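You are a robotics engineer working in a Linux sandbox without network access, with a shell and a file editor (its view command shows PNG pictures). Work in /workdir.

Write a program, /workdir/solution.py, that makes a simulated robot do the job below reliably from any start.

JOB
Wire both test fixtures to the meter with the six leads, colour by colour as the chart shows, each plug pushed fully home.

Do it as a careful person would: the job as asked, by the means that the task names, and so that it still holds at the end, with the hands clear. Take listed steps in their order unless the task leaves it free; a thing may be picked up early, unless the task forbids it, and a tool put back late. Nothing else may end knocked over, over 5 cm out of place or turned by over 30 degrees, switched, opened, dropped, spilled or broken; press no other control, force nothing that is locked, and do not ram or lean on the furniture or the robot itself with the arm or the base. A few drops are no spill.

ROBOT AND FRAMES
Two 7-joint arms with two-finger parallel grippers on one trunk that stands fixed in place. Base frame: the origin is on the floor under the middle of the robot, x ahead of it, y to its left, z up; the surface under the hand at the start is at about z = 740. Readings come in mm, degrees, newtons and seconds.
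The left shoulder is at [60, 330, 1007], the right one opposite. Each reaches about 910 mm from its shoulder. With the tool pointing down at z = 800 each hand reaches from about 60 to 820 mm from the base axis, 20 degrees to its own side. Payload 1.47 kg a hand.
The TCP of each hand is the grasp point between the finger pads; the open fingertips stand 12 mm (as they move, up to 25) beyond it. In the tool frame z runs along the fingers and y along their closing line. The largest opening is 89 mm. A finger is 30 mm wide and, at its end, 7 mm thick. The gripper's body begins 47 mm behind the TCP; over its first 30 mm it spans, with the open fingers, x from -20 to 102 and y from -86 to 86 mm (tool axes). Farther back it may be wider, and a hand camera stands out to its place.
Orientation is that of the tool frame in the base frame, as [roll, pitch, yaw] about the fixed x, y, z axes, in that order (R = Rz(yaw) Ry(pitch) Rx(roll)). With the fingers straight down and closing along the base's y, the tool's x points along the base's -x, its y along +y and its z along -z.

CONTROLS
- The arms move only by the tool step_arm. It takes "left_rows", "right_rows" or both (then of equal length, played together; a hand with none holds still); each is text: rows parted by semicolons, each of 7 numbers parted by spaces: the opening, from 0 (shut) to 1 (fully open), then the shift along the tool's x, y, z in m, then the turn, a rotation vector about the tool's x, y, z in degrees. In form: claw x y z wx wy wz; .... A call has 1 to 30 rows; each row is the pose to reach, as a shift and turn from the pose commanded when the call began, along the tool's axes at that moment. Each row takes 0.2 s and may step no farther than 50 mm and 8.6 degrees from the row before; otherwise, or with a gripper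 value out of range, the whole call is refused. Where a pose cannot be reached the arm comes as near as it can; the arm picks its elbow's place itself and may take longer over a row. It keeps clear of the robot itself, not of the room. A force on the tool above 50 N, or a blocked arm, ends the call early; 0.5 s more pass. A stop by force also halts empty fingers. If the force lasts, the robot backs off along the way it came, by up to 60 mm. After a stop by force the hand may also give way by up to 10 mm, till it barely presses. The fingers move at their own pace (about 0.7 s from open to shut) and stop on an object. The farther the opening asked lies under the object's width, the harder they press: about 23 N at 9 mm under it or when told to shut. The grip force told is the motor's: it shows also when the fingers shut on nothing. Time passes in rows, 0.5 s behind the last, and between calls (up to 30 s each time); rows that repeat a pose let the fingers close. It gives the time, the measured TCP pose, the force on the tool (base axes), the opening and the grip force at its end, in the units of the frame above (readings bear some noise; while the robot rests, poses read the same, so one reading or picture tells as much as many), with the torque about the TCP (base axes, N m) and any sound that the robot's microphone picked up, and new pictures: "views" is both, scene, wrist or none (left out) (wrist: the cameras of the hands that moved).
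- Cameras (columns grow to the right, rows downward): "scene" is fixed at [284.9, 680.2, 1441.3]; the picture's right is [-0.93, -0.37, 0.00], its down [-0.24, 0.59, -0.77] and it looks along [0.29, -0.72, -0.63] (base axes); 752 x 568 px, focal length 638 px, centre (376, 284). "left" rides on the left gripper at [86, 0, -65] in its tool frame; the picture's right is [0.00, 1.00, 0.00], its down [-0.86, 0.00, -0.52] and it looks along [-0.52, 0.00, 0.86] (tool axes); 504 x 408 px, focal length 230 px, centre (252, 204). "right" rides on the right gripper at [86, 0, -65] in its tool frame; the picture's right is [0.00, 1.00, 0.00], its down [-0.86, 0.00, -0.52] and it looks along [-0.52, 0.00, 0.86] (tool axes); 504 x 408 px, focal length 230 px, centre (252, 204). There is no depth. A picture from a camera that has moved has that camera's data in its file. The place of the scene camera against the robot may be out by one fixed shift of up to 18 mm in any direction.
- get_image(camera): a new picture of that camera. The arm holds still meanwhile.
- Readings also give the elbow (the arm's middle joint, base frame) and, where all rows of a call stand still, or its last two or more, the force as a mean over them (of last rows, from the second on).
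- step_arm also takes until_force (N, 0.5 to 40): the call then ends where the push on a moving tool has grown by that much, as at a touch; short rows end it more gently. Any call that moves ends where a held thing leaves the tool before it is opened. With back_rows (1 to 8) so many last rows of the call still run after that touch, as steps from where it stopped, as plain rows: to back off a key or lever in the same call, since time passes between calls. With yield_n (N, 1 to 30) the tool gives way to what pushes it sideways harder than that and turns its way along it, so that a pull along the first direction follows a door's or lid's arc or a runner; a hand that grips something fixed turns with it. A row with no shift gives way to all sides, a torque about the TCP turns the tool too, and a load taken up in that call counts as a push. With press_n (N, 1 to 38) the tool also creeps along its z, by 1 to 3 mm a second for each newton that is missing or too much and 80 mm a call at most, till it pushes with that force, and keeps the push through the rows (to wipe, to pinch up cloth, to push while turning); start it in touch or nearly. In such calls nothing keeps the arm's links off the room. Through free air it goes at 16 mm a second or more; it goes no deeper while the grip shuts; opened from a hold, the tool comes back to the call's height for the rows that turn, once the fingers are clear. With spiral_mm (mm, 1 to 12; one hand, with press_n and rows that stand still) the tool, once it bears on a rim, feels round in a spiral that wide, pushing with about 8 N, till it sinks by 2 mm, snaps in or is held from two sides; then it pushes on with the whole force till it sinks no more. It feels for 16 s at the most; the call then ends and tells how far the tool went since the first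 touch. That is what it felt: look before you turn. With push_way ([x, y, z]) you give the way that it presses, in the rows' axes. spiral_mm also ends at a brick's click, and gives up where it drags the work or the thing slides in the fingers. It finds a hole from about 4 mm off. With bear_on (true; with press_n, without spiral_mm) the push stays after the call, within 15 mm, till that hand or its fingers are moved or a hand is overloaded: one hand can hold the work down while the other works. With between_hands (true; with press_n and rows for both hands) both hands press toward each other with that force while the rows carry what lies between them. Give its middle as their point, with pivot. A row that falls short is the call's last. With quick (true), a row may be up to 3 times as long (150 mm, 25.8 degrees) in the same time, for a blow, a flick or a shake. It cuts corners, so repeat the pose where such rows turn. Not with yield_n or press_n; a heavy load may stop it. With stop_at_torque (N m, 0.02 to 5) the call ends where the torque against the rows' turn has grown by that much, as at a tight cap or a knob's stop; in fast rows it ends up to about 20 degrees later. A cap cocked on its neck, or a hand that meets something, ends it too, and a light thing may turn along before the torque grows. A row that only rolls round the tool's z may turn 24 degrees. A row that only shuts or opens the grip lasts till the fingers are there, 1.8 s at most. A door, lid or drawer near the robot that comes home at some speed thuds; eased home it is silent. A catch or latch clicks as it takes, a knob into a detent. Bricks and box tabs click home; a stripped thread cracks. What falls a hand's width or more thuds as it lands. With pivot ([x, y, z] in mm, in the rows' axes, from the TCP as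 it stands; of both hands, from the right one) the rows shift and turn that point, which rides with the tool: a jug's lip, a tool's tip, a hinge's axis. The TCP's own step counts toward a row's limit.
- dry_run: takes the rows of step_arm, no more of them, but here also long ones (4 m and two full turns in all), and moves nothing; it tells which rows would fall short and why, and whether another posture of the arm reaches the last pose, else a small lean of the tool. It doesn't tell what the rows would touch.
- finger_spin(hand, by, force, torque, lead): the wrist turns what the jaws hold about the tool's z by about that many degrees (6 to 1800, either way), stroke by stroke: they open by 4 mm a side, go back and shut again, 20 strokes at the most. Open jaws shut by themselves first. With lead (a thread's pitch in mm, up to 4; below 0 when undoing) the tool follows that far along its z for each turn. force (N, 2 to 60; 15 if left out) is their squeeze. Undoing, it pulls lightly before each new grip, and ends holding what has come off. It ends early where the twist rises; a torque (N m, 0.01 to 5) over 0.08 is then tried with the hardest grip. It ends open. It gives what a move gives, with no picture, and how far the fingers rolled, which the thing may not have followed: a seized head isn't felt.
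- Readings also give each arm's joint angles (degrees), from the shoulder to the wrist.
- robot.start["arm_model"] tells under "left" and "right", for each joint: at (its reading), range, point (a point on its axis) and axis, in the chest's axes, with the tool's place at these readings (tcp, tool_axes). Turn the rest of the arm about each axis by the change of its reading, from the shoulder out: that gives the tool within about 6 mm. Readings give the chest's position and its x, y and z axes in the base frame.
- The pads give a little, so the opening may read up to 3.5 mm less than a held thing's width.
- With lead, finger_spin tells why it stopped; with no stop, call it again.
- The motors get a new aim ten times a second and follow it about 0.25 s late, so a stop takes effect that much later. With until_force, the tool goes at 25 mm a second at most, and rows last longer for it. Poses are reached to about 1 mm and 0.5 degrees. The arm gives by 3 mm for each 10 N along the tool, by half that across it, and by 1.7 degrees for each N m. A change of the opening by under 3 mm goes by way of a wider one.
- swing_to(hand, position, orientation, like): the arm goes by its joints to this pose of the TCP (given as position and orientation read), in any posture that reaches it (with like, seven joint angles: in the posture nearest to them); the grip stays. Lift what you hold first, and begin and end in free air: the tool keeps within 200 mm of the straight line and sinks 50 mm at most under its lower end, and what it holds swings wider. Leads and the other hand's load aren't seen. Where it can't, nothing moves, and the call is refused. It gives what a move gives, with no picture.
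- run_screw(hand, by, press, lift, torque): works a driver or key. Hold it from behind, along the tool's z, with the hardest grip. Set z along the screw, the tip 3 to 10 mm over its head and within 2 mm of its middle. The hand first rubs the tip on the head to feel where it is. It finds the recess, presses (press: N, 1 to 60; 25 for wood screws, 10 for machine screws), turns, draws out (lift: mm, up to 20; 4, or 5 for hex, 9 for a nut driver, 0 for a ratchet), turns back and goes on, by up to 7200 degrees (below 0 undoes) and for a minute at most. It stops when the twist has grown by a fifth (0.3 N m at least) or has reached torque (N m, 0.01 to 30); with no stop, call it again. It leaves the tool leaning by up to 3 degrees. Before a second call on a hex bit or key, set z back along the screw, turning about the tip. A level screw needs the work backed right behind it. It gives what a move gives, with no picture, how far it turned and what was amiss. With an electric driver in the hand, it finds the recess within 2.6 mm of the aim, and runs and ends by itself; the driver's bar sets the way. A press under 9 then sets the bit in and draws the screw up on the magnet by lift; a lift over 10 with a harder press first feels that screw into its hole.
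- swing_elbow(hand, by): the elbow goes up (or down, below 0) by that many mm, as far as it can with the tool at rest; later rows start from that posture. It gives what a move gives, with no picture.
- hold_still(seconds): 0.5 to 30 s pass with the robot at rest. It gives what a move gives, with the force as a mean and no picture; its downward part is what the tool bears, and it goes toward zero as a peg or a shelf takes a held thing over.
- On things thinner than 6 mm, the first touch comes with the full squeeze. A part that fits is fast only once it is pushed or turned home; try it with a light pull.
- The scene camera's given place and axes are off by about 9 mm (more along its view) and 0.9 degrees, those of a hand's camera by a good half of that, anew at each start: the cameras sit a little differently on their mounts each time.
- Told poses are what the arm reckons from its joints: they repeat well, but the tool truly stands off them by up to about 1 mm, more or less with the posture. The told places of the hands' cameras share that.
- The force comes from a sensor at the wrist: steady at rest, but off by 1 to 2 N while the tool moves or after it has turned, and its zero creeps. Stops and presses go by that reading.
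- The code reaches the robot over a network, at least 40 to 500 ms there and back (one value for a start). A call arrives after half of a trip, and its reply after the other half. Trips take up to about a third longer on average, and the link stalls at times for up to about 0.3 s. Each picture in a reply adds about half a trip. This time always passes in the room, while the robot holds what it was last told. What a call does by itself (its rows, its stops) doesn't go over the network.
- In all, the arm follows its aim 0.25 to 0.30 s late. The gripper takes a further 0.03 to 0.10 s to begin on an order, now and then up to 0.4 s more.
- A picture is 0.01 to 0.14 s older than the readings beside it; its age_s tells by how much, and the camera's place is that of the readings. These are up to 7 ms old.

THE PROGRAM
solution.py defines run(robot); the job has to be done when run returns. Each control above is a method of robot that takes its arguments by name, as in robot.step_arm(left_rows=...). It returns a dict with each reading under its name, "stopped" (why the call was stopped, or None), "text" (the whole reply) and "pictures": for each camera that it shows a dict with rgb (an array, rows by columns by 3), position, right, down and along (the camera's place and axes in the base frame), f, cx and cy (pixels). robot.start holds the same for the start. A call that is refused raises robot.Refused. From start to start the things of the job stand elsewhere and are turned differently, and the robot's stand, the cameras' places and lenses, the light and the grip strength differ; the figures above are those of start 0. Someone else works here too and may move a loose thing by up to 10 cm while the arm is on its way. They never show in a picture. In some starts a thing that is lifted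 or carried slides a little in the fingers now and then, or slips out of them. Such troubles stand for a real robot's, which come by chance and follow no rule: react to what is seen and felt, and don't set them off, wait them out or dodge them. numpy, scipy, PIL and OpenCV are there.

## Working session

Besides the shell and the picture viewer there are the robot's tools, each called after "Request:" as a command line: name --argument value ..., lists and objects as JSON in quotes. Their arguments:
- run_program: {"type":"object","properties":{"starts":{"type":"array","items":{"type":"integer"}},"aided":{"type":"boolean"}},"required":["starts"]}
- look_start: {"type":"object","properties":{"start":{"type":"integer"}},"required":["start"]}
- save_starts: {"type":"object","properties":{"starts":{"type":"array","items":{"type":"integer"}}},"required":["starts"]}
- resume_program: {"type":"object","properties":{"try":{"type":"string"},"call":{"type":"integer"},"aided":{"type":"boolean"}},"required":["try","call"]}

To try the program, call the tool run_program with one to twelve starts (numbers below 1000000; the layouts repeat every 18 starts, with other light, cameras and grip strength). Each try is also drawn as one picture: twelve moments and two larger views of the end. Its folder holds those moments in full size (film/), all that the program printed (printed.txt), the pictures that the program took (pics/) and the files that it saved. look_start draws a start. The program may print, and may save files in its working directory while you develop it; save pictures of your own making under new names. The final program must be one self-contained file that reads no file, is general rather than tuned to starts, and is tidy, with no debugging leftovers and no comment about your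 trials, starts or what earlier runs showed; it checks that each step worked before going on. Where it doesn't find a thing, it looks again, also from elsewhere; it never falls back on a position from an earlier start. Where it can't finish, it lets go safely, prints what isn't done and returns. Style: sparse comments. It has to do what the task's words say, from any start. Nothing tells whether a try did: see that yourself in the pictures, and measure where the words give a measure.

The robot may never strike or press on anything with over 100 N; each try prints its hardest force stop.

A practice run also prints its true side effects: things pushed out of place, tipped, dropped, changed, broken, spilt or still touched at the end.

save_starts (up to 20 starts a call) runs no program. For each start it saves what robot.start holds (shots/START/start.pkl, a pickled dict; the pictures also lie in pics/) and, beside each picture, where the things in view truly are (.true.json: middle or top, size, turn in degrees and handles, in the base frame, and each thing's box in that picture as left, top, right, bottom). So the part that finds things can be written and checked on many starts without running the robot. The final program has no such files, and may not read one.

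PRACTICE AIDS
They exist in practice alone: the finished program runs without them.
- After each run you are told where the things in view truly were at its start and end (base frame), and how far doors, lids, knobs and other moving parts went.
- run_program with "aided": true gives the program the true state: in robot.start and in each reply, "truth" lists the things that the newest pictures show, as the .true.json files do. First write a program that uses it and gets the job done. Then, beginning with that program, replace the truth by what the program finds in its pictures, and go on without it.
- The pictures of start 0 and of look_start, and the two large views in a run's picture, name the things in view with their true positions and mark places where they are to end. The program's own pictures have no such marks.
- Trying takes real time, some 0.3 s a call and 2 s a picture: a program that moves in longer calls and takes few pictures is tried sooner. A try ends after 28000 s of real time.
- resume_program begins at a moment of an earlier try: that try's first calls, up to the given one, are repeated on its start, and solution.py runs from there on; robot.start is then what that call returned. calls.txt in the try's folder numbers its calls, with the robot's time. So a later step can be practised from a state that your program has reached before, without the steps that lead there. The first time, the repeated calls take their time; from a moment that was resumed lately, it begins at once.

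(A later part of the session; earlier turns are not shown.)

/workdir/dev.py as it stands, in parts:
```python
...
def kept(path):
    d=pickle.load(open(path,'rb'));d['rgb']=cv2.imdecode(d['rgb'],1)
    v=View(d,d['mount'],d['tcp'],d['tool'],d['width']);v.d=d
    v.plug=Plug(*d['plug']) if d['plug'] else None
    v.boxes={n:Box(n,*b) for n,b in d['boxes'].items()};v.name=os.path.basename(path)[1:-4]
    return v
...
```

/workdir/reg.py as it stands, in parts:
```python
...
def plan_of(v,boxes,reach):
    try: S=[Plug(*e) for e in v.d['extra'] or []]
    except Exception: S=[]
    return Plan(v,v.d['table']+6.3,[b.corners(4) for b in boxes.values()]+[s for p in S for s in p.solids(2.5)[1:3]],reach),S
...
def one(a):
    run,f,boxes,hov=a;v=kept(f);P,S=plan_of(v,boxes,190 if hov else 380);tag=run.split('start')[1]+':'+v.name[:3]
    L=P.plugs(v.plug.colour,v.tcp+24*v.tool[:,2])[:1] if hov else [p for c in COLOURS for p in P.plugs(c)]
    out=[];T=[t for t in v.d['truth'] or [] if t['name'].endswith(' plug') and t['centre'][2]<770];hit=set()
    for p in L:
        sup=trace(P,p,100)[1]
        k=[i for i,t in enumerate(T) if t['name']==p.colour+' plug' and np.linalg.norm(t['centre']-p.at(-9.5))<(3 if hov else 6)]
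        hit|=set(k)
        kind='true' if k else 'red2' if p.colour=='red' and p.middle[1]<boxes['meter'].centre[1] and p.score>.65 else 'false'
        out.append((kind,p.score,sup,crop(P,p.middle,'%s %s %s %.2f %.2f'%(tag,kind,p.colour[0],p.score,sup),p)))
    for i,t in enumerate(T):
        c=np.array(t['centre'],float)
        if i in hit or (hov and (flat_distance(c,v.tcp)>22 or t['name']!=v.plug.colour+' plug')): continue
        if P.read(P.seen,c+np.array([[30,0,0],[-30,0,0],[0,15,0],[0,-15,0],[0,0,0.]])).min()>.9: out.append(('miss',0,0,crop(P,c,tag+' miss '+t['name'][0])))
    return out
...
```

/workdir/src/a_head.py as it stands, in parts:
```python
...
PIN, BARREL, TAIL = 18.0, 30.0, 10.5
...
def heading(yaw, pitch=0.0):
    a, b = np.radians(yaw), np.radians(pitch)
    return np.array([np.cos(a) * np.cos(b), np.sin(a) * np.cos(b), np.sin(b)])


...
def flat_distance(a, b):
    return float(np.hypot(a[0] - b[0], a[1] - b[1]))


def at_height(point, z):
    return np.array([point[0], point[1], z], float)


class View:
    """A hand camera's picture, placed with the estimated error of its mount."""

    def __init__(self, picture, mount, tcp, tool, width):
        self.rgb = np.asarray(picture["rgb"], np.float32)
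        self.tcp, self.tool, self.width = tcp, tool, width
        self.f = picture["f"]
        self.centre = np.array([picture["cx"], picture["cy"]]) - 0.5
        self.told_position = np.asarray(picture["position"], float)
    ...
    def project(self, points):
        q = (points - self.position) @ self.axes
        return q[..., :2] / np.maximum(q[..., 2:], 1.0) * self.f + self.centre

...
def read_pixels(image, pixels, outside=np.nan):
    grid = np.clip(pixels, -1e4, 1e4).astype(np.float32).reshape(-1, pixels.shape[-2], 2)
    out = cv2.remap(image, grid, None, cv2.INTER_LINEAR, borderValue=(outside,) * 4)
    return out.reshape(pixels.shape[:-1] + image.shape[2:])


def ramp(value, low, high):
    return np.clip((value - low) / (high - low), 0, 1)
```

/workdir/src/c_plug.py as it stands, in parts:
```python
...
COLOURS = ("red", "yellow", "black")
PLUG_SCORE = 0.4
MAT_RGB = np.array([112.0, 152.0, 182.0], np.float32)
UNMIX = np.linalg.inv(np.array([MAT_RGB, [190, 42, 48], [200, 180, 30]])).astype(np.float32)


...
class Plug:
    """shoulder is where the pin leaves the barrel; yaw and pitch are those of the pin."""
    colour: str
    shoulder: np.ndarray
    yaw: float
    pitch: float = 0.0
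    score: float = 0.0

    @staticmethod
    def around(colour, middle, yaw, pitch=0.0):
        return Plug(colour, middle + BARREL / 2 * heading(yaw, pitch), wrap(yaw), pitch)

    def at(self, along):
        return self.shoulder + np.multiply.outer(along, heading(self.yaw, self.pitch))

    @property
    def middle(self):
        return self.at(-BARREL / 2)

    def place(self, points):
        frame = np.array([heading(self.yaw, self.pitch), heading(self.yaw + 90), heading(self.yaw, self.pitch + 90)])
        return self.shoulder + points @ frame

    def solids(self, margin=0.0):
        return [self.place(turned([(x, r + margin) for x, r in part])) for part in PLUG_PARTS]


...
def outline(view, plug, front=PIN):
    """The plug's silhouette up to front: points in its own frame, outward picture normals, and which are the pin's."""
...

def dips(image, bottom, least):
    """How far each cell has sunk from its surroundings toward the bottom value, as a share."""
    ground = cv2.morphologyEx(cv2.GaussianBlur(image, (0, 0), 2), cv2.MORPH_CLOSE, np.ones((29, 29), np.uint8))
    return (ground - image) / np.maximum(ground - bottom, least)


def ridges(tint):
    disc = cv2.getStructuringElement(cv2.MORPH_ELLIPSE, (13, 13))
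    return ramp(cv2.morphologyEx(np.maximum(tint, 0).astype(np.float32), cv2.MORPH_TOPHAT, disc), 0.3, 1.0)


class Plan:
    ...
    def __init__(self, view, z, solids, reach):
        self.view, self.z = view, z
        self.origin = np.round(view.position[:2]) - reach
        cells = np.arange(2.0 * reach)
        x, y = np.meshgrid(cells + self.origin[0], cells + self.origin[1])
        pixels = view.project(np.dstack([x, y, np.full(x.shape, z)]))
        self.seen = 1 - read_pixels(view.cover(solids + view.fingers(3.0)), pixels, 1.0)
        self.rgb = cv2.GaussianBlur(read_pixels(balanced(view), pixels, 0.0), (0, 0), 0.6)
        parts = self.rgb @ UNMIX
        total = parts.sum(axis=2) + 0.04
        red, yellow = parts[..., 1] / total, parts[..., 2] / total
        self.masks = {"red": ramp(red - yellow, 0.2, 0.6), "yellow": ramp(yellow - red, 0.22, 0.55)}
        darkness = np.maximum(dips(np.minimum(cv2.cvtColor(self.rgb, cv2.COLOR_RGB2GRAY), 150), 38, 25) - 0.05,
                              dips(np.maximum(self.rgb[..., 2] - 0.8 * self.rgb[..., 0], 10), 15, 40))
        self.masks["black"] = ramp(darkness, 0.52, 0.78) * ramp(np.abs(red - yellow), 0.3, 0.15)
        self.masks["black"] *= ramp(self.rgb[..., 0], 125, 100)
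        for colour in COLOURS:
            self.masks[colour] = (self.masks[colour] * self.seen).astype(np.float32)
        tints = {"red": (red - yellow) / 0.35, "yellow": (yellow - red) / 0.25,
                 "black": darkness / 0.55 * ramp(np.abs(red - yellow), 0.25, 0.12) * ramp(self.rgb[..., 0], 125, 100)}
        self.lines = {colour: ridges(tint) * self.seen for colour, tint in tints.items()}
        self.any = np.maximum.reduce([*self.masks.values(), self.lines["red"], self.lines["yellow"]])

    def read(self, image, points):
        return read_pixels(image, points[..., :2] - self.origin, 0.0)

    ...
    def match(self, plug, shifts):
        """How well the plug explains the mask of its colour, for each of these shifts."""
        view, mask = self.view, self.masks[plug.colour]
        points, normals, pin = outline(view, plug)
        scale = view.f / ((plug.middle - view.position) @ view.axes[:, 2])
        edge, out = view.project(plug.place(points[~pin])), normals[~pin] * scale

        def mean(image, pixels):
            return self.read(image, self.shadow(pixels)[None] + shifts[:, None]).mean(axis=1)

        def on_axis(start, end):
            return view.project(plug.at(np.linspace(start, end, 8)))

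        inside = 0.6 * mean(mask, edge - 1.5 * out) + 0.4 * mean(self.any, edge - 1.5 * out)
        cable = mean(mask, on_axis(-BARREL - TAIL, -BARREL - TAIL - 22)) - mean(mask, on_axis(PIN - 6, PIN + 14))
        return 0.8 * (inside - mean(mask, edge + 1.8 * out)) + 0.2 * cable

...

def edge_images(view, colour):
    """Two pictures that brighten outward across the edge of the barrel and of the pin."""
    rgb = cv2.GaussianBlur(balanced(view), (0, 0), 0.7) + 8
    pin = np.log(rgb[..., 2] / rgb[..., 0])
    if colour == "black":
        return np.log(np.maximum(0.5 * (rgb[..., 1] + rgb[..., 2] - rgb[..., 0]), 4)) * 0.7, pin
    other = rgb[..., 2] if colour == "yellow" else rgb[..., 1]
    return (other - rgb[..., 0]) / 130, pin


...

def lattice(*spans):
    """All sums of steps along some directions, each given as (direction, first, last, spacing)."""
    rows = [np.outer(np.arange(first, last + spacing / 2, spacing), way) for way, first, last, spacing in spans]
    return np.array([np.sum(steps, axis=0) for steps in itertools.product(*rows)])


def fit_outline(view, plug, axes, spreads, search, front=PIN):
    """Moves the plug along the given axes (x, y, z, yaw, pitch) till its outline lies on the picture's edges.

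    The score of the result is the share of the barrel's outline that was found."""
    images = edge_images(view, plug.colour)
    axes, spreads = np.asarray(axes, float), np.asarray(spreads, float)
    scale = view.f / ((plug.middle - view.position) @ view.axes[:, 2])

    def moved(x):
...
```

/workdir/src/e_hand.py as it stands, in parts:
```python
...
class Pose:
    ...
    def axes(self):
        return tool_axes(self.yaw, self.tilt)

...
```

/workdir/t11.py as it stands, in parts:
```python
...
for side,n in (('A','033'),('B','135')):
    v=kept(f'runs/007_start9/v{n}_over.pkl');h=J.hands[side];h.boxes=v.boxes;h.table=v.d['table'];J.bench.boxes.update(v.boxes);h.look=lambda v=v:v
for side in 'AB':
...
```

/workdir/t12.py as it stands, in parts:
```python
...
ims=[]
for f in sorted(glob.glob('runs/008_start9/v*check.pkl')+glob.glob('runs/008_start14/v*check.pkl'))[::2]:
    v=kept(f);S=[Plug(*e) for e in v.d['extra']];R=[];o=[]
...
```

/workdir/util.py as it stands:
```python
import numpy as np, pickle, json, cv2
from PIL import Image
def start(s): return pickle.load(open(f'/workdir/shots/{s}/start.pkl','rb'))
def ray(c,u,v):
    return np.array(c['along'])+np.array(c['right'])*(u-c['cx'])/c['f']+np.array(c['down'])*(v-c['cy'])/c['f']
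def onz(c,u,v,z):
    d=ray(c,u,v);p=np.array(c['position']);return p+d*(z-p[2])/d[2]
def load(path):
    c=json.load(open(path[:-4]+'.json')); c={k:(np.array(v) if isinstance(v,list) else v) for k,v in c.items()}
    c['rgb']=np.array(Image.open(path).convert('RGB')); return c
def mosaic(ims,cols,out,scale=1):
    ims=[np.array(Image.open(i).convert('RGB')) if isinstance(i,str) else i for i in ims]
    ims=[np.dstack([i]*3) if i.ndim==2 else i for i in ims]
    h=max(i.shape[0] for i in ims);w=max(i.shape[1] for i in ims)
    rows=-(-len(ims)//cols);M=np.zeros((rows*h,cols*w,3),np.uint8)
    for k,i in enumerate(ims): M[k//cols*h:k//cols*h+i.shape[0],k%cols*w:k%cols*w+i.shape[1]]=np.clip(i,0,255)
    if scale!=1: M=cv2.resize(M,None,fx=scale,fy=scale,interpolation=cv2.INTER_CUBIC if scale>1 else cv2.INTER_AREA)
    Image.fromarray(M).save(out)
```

View /workdir/tmp/a.png

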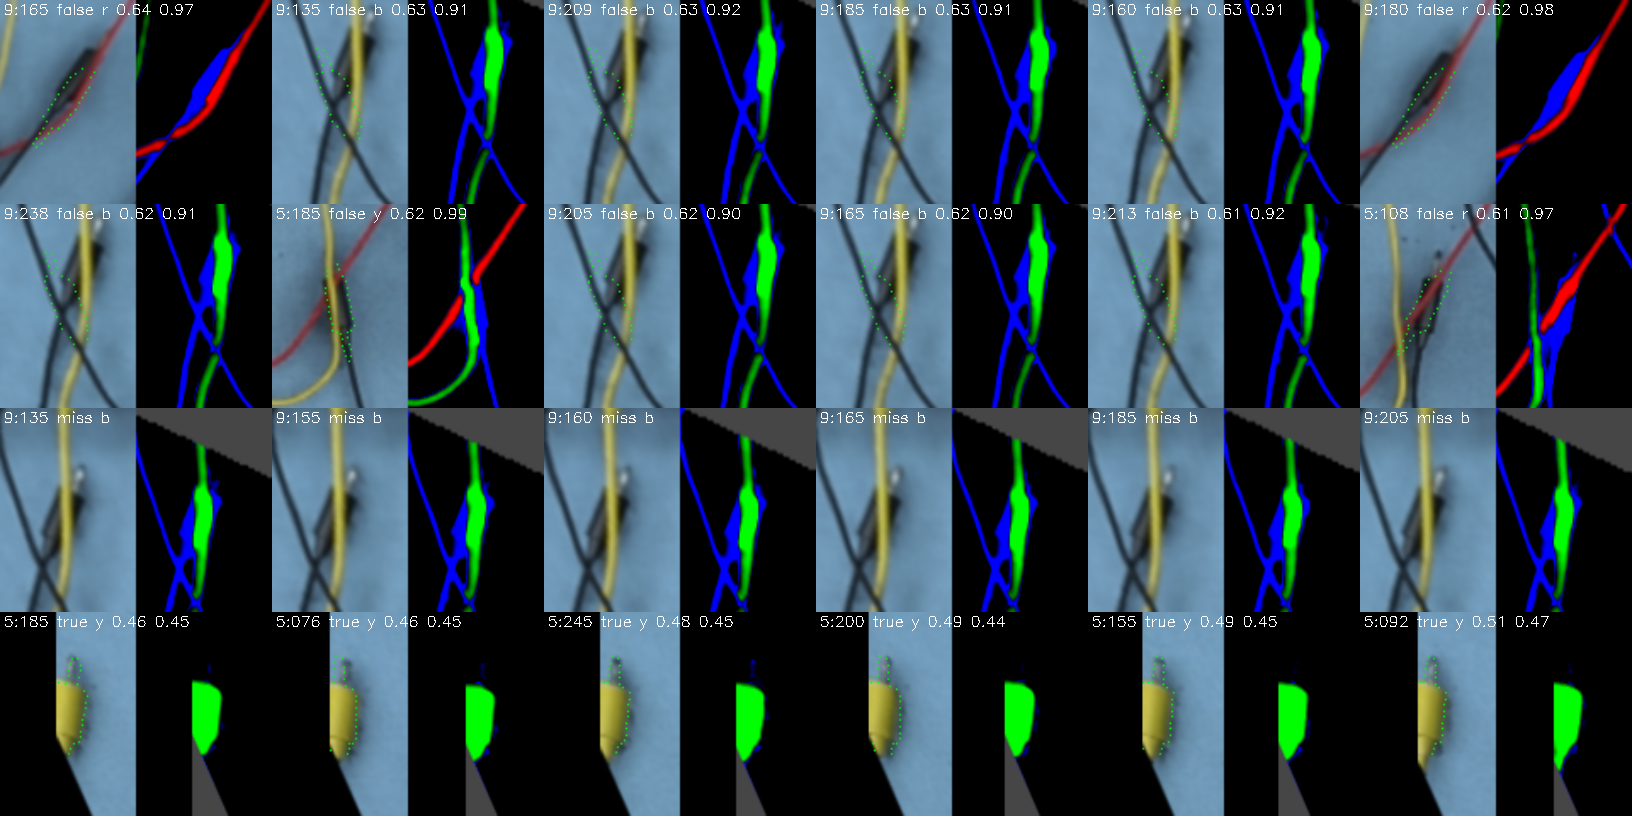

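```bash
cd /workdir && cp -r src src_008b && python3 - <<'EOF'
import re
s=open('src/c_plug.py').read()
a=s.index("        parts = self.rgb @ UNMIX");b=s.index("    def read(self, image, points):")
s=s[:a]+'''        parts = self.rgb @ UNMIX
        pure = parts - (parts / UNMIX.sum(axis=0)).min(axis=2, keepdims=True) * UNMIX.sum(axis=0)
        self.mat = ground(pure[..., 0])
        light = np.clip(self.mat, 0.6, 1.2)
        amounts = {"red": pure[..., 1] / light, "yellow": pure[..., 2] / light}
        dark = dips(np.minimum(parts.sum(axis=2), light), 0.28, 0.2)
        dull = dips(np.minimum(pure.sum(axis=2), light), 0.1, 0.4)
        amounts["black"] = np.maximum(dark, (dark + 2 * dull) / 3) * ramp(self.rgb[..., 0], 135, 110)
        limits = {"red": (0.25, 0.6), "yellow": (0.25, 0.6), "black": (0.5, 0.75)}
        self.masks = {c: (ramp(amounts[c], *limits[c]) * self.seen).astype(np.float32) for c in COLOURS}
        self.lines = {c: ridges(amounts[c] / (0.55 if c == "black" else 0.35)) * self.seen for c in COLOURS}
        self.any = np.maximum.reduce([np.minimum(sum(self.masks.values()), 1), self.lines["red"], self.lines["yellow"]])

'''+s[b:]
a=s.index("def dips(");b=s.index("def ridges(")
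s=s[:a]+'''def ground(image):
    return cv2.morphologyEx(cv2.GaussianBlur(image, (0, 0), 2), cv2.MORPH_CLOSE, np.ones((29, 29), np.uint8))


def dips(image, bottom, least):
    """How far each cell has sunk from its surroundings toward the bottom value, as a share."""
    level = ground(image)
    return (level - image) / np.maximum(level - bottom, least)


'''+s[b:]
s=s.replace("[190, 42, 48], [200, 180, 30]","[152, 34, 38], [170, 153, 26]")
s=s.replace('''        inside = 0.6 * mean(mask, edge - 1.5 * out) + 0.4 * mean(self.any, edge - 1.5 * out)
''','''        body = np.concatenate([edge - 1.5 * out, (edge - 4 * out)[::2]])
        inside = 0.6 * mean(mask, body) + 0.4 * mean(self.any, body)
''')
open('src/c_plug.py','w').write(s)
EOF
cat > t1.py <<'EOF'
from reg import *
ims=[]
for run,n,col in (('007_start9',135,'black'),('008_start9',165,'black'),('008_start5',185,'black'),('008_start5',108,'black'),('008_start14',234,'red'),('008_start14',75,'black')):
  for f in glob.glob(f'runs/{run}/v{n:03d}_over.pkl'):
    v=kept(f);P,S=plan_of(v,v.boxes,380)
    parts=P.rgb@UNMIX;pure = parts - (parts / UNMIX.sum(axis=0)).min(axis=2, keepdims=True) * UNMIX.sum(axis=0);light=np.clip(P.mat,.6,1.2)
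    dark = dips(np.minimum(parts.sum(axis=2), light), 0.28, 0.2);dull = dips(np.minimum(pure.sum(axis=2), light), 0.1, 0.4)
    m=v.boxes['meter'].centre;x0=int(m[0]-P.origin[0])
    g=lambda im:np.swapaxes(im,0,1)[x0-260:x0+20,180:580][::-1,::-1]
    ims+=[g(P.rgb),g(dark*255),g(dull*255),g(np.dstack([P.masks[k] for k in COLOURS])*255)]
mosaic(ims,4,'tmp/a.png',1)
EOF
python3 t1.py
```

```text
(no output)
```

View /workdir/tmp/a.png

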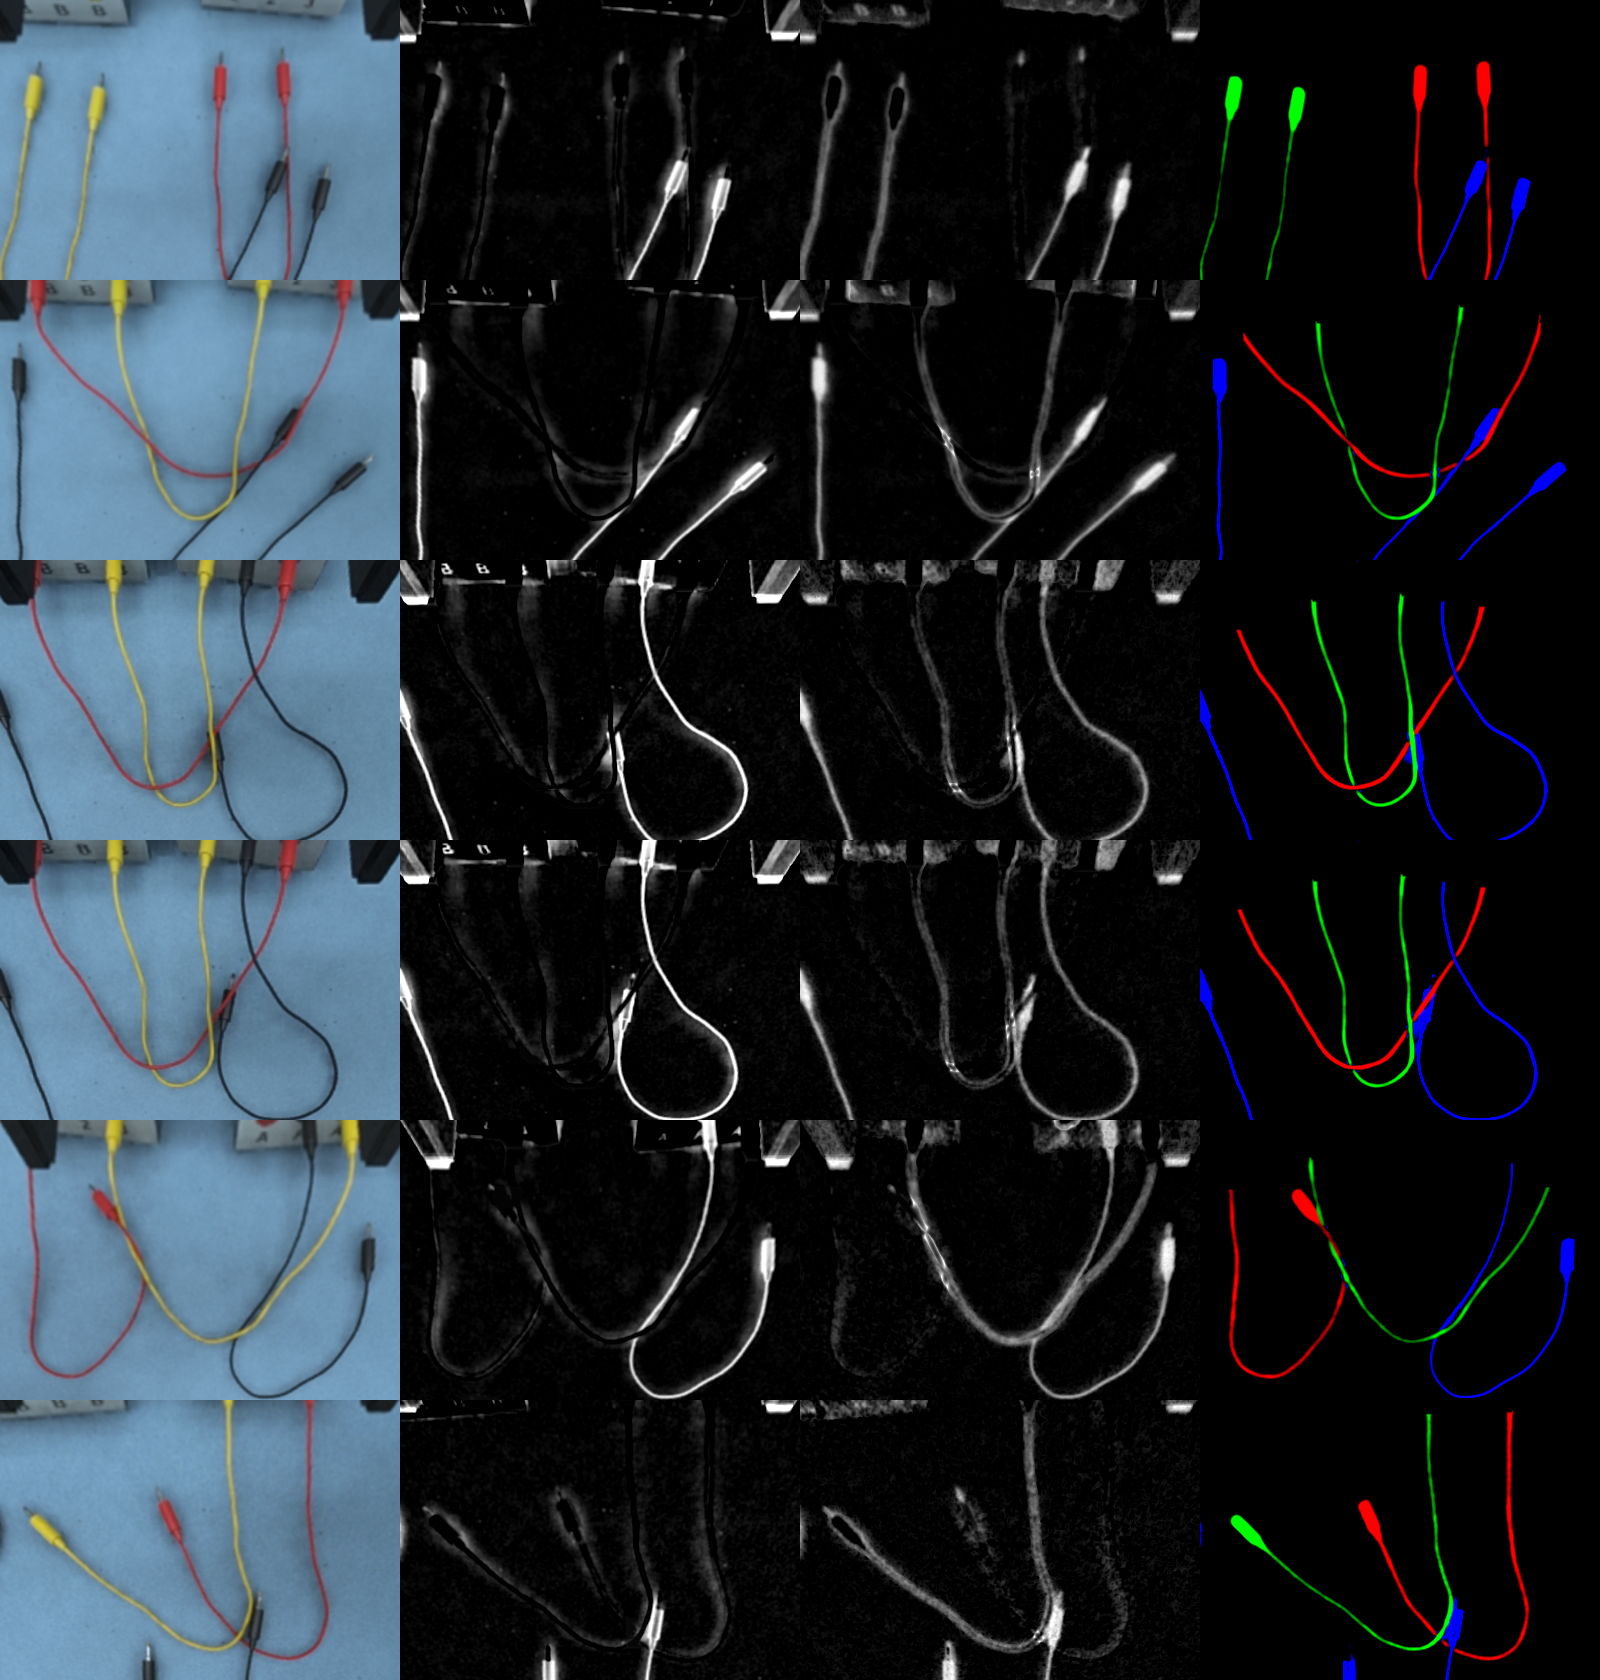

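```bash
cd /workdir && python3 - <<'EOF'
s=open('src/c_plug.py').read()
a=s.index("        parts = self.rgb @ UNMIX");b=s.index("def edge_images(")
s=s[:a]+'''        amounts, self.on_mat = unmixed(self.rgb)
        self.masks = {c: (ramp(amounts[c], *MASK_LIMITS[c]) * self.seen).astype(np.float32) for c in COLOURS}
        self.lines = {c: ridges(amounts[c] / (MASK_LIMITS[c][0] + 0.08)) * self.seen for c in COLOURS}
        self.solid = np.minimum(sum(self.masks.values()), 1)
        self.any = np.maximum.reduce([self.solid, self.lines["red"], self.lines["yellow"]])

    def read(self, image, points):
        return read_pixels(image, points[..., :2] - self.origin, 0.0)

    def shadow(self, pixels):
        """Where the rays through these pixels meet the plane."""
        view = self.view
        rays = np.c_[(pixels - view.centre) / view.f, np.ones(len(pixels))] @ view.axes.T
        return view.position + rays * (self.z - view.position[2]) / np.minimum(rays[:, 2:], -1e-3)

    def match(self, middle, yaw):
        """The plug near this spot and with this yaw that explains the masks best."""
        view, plug, shifts = self.view, Plug.around("black", middle, yaw), NEARBY
        points, normals, pin = outline(view, plug)
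        scale = view.f / ((middle - view.position) @ view.axes[:, 2])
        edge, out = view.project(plug.place(points[~pin])), normals[~pin] * scale
        behind, before = (view.project(plug.at(np.linspace(start, start + 20, 8))) for start in (-BARREL - TAIL - 21, PIN - 6))
        body, halo, behind, before = (self.shadow(pixels) + shifts[:, None] for pixels in (
            np.concatenate([edge - 1.5 * out, (edge - 4 * out)[::2]]), edge + 1.8 * out, behind, before))

        def mean(image, places):
            return self.read(image, places).mean(axis=1)

        shape = 0.45 * mean(self.solid, body) - 0.25 * mean(self.solid, halo)
        scores = np.array([shape + 0.35 * mean(mask, body) - 0.55 * mean(mask, halo)
                           + 0.2 * (mean(mask, behind) - mean(mask, before)) for mask in self.masks.values()])
        colour, k = np.unravel_index(scores.argmax(), scores.shape)
        return Plug(COLOURS[colour], plug.shoulder + shifts[k], plug.yaw, 0.0, float(scores.max()))

    def plugs(self, near=None):
        """The loose plugs, the best match first."""
        body = cv2.GaussianBlur(self.solid, (0, 0), 5)
        rows, columns = np.nonzero((body > 0.55) & (body == ndimage.maximum_filter(body, 9)))
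        order = np.argsort(-(body + self.on_mat)[rows, columns])
        spots = [at_height(self.origin + (columns[k], rows[k]), self.z) for k in order]
        found = []
        for spot in [s for s in spots if near is None or flat_distance(s, near) < 40][:20]:
            rough = sorted((self.match(spot, yaw) for yaw in range(0, 360, 15)), key=lambda p: -p.score)[:3]
            plug = max((self.match(p.middle, p.yaw + d) for p in rough for d in (-5, 0, 5)), key=lambda p: p.score)
            plug.score *= 0.7 + 0.3 * self.read(self.on_mat, plug.middle[None])[0]
            found.append(plug)
        kept = []
        for plug in sorted(found, key=lambda p: -p.score):
            if plug.score > PLUG_SCORE and all(flat_distance(plug.middle, k.middle) > 11 for k in kept):
                kept.append(plug)
        return kept


'''+s[b:]
s=s.replace('''def ridges(tint):''','''def unmixed(rgb):
    """The share of each lead colour in each cell, and a soft mask of the mat."""
    parts, grey = rgb @ UNMIX, UNMIX.sum(axis=0)
    pure = parts - (parts / grey).min(axis=2, keepdims=True) * grey
    mat = ground(pure[..., 0])
    light = np.clip(mat, 0.6, 1.2)
    dark = dips(np.minimum(parts.sum(axis=2), light), 0.28, 0.2)
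    dull = dips(np.minimum(pure.sum(axis=2), light), 0.1, 0.4)
    black = np.maximum(dark, (dark + 2 * dull) / 3) * ramp(rgb[..., 0], 135, 110)
    return {"red": pure[..., 1] / light, "yellow": pure[..., 2] / light, "black": black}, ramp(mat, 0.25, 0.45)


def ridges(tint):''')
# lattice goes first
a=s.index("def lattice(");b=s.index("def fit_outline(")
lat=s[a:b];s=s[:a]+s[b:]
s=s.replace('''PLUG_SCORE = 0.4
''','''PLUG_SCORE = 0.4
MASK_LIMITS = {"red": (0.25, 0.6), "yellow": (0.2, 0.5), "black": (0.5, 0.75)}
NEARBY = lattice((heading(0), -8, 8, 1), (heading(90), -8, 8, 1))
''')
open('src/c_plug.py','w').write(s)
h=open('src/a_head.py').read()
h=h.replace("class View:",lat+"class View:")
open('src/a_head.py','w').write(h)
r=open('reg.py').read()
r=r.replace("P.plugs(v.plug.colour,v.tcp+24*v.tool[:,2])[:1] if hov else [p for c in COLOURS for p in P.plugs(c)]","[p for p in P.plugs(v.tcp+24*v.tool[:,2]) if p.colour==v.plug.colour][:1] if hov else P.plugs()")
r=r.replace("        out.append((kind,","        if kind!='true' or P.read(P.seen,p.at(np.array([-60.,20]))+np.array([[[0,12,0]],[[0,-12,0]]])).min()>.9 or hov: out.append((kind,")
open('reg.py','w').write(r)
EOF
time python3 reg.py '00[78]*' over
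```

```text
252 true: score [64.5 72.7 80.2 83.8 93.2] support [68.6 77.5 88.2 93.5]
117 false [65. 65. 64. 64. 63. 62. 61. 61. 61. 61. 60. 60. 60. 60. 60. 60. 60. 60. 59. 59.] 1 missed
real	2m49.722s
user	5m21.713s
sys	0m1.128s
```

View /workdir/tmp/a.png

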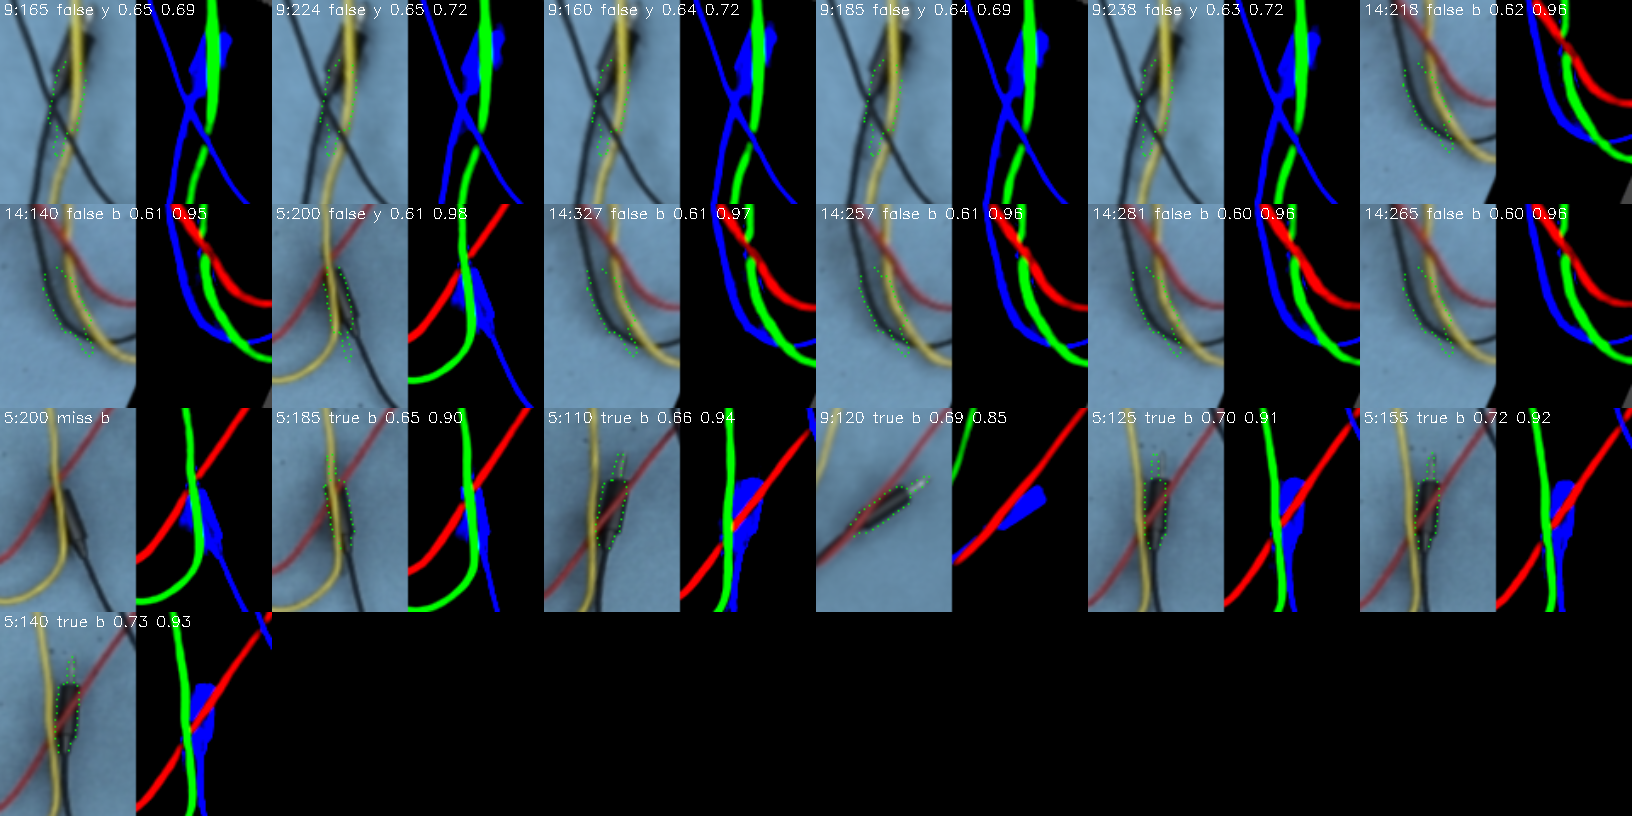

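```bash
cd /workdir && python3 - <<'EOF'
s=open('src/c_plug.py').read()
s=s.replace("NEARBY = lattice((heading(0), -8, 8, 1), (heading(90), -8, 8, 1))","NEARBY = lattice((heading(0), -1, 1, 0.25), (heading(90), -1, 1, 0.25))")
s=s.replace('''    def match(self, middle, yaw):
        """The plug near this spot and with this yaw that explains the masks best."""
        view, plug, shifts = self.view, Plug.around("black", middle, yaw), NEARBY''','''    def match(self, middle, yaw, reach):
        """The plug near this spot and with this yaw that explains the masks best."""
        view, plug, shifts = self.view, Plug.around("black", middle, yaw), reach * NEARBY''')
s=s.replace("shape = 0.45 * mean(self.solid, body) - 0.25 * mean(self.solid, halo)","shape = mean(self.solid, body) - 0.25 * mean(self.solid, halo) - 0.6")
s=s.replace("shape + 0.35 * mean(mask, body) - 0.55","shape + 0.4 * mean(mask, body) - 0.55")
s=s.replace("np.concatenate([edge - 1.5 * out, (edge - 4 * out)[::2]])","np.concatenate([edge - 1.6 * out, (edge - 4.5 * out)[barrel]])")
s=s.replace("        edge, out = view.project(plug.place(points[~pin])), normals[~pin] * scale\n","        edge, out = view.project(plug.place(points[~pin])), normals[~pin] * scale\n        barrel = points[~pin, 0] > -BARREL\n")
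s=s.replace("self.match(spot, yaw) for","self.match(spot, yaw, 7) for").replace("self.match(p.middle, p.yaw + d) for","self.match(p.middle, p.yaw + d, 3) for")
s=s.replace("(body > 0.55) & (body == ndimage.maximum_filter(body, 9))","(body > 0.6) & (body == ndimage.maximum_filter(body, 11))")
s=s.replace("all(flat_distance(plug.middle, k.middle) > 11 for k in kept)","all(gap(plug.spine, k.spine) > 7 for k in kept)")
s=s.replace('''    def place(self, points):''','''    @property
    def spine(self):
        return self.at(np.linspace(0, -BARREL, 6))

    def place(self, points):''')
open('src/c_plug.py','w').write(s)
h=open('src/a_head.py').read()
h=h.replace("def at_height(",'''def gap(points, others):
    """The least level distance between two sets of points."""
    return float(np.linalg.norm(points[:, None, :2] - others[:, :2], axis=2).min())


def at_height(''',1)
open('src/a_head.py','w').write(h)
EOF
time python3 reg.py '00[78]*' over; cp tmp/a.png tmp/b.png; time python3 reg.py '00[78]*' hover; python3 -c "
from util import *
mosaic(['tmp/b.png','tmp/a.png'],1,'tmp/a.png',0.9)"
```

```text
250 true: score [57.4 68.6 74.3 84.3 93.4] support [68.8 77.5 88.3 93.4]
5 false [58. 51. 41. 41. 40.] 2 missed
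52 true: score [69.6 72.6 73.6 75.9 94.8] support [73.5 76.  81.4 87.7]
11 false [97. 96. 95. 93. 83. 77. 71. 71. 69. 69. 67.] 9 missed
real	1m32.566s
user	2m56.391s
sys	0m1.110s

real	0m12.322s
user	0m21.843s
sys	0m0.499s
```

View /workdir/tmp/a.png

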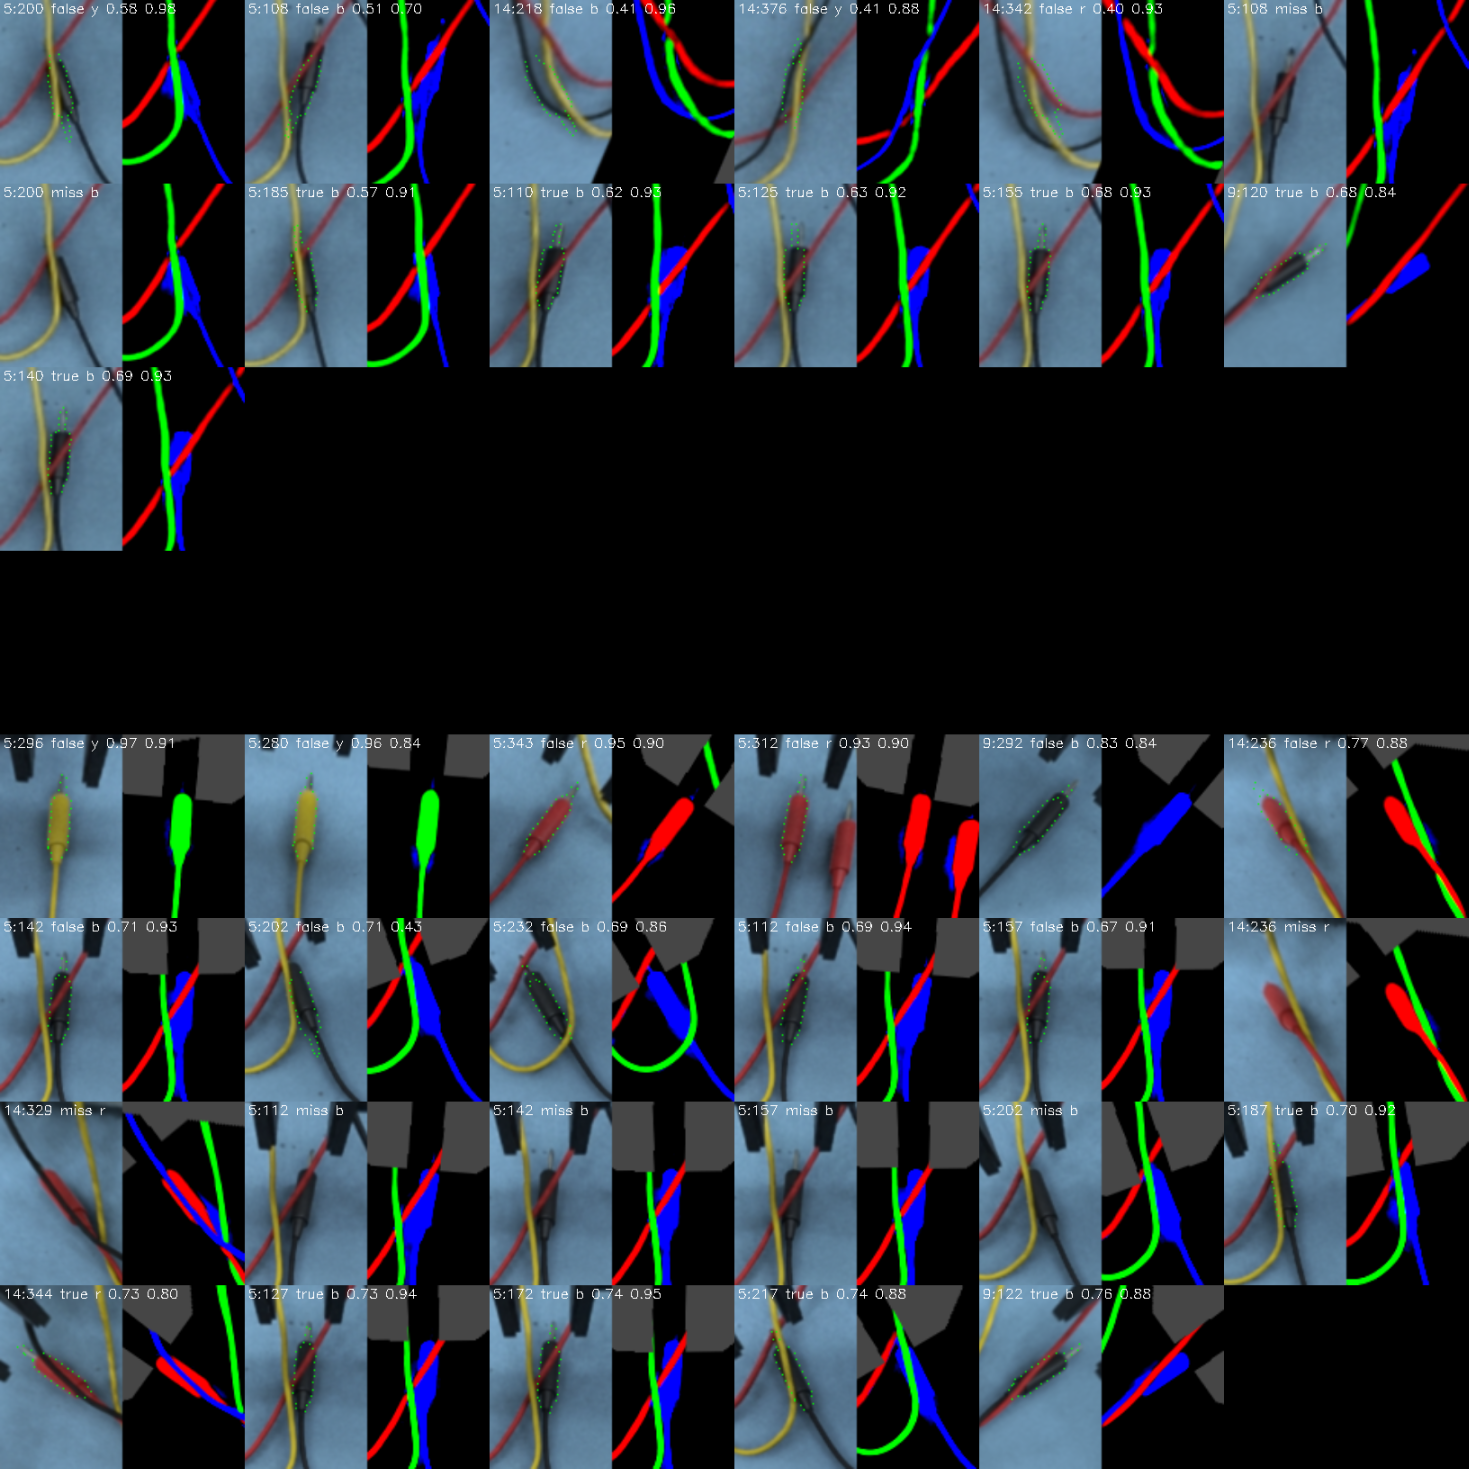

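```bash
cd /workdir && cat > t1.py <<'EOF'
from reg import *
ims=[]
for run,n in (('008_start9',292),('008_start5',112),('008_start5',202),('008_start5',232),('008_start5',312),('008_start14',125),('008_start14',344),('008_start9',122),('008_start5',200),('008_start5',108),('008_start9',135),('008_start14',75)):
  for f in glob.glob(f'runs/{run}/v{n:03d}_*over.pkl'):
    v=kept(f);P,S=plan_of(v,v.boxes,380)
    parts=P.rgb@UNMIX;pure = parts - (parts / UNMIX.sum(axis=0)).min(axis=2, keepdims=True) * UNMIX.sum(axis=0)
    am=unmixed(P.rgb)[0]['black'];sat=pure[...,0]/(parts.sum(axis=2)+.02)
    pt=v.plug.middle if v.plug else min([p for p in P.plugs() if P.read(P.seen,p.at(np.array([-70.])))[0]>.9 and p.score>.5],key=lambda p:p.score).middle
    c=(pt[:2]-P.origin).astype(int)
    g=lambda im:np.swapaxes(im,0,1)[c[0]-70:c[0]+40,c[1]-33:c[1]+33][::-1,::-1]
    ims+=[g(P.rgb),g(am*255),g((1-sat)*255),g(ramp(am,.5,.75)*ramp(sat,.8,.55)*255)]
mosaic(ims,12,'tmp/a.png',2)
EOF
python3 t1.py
```

```text
(no output)
```

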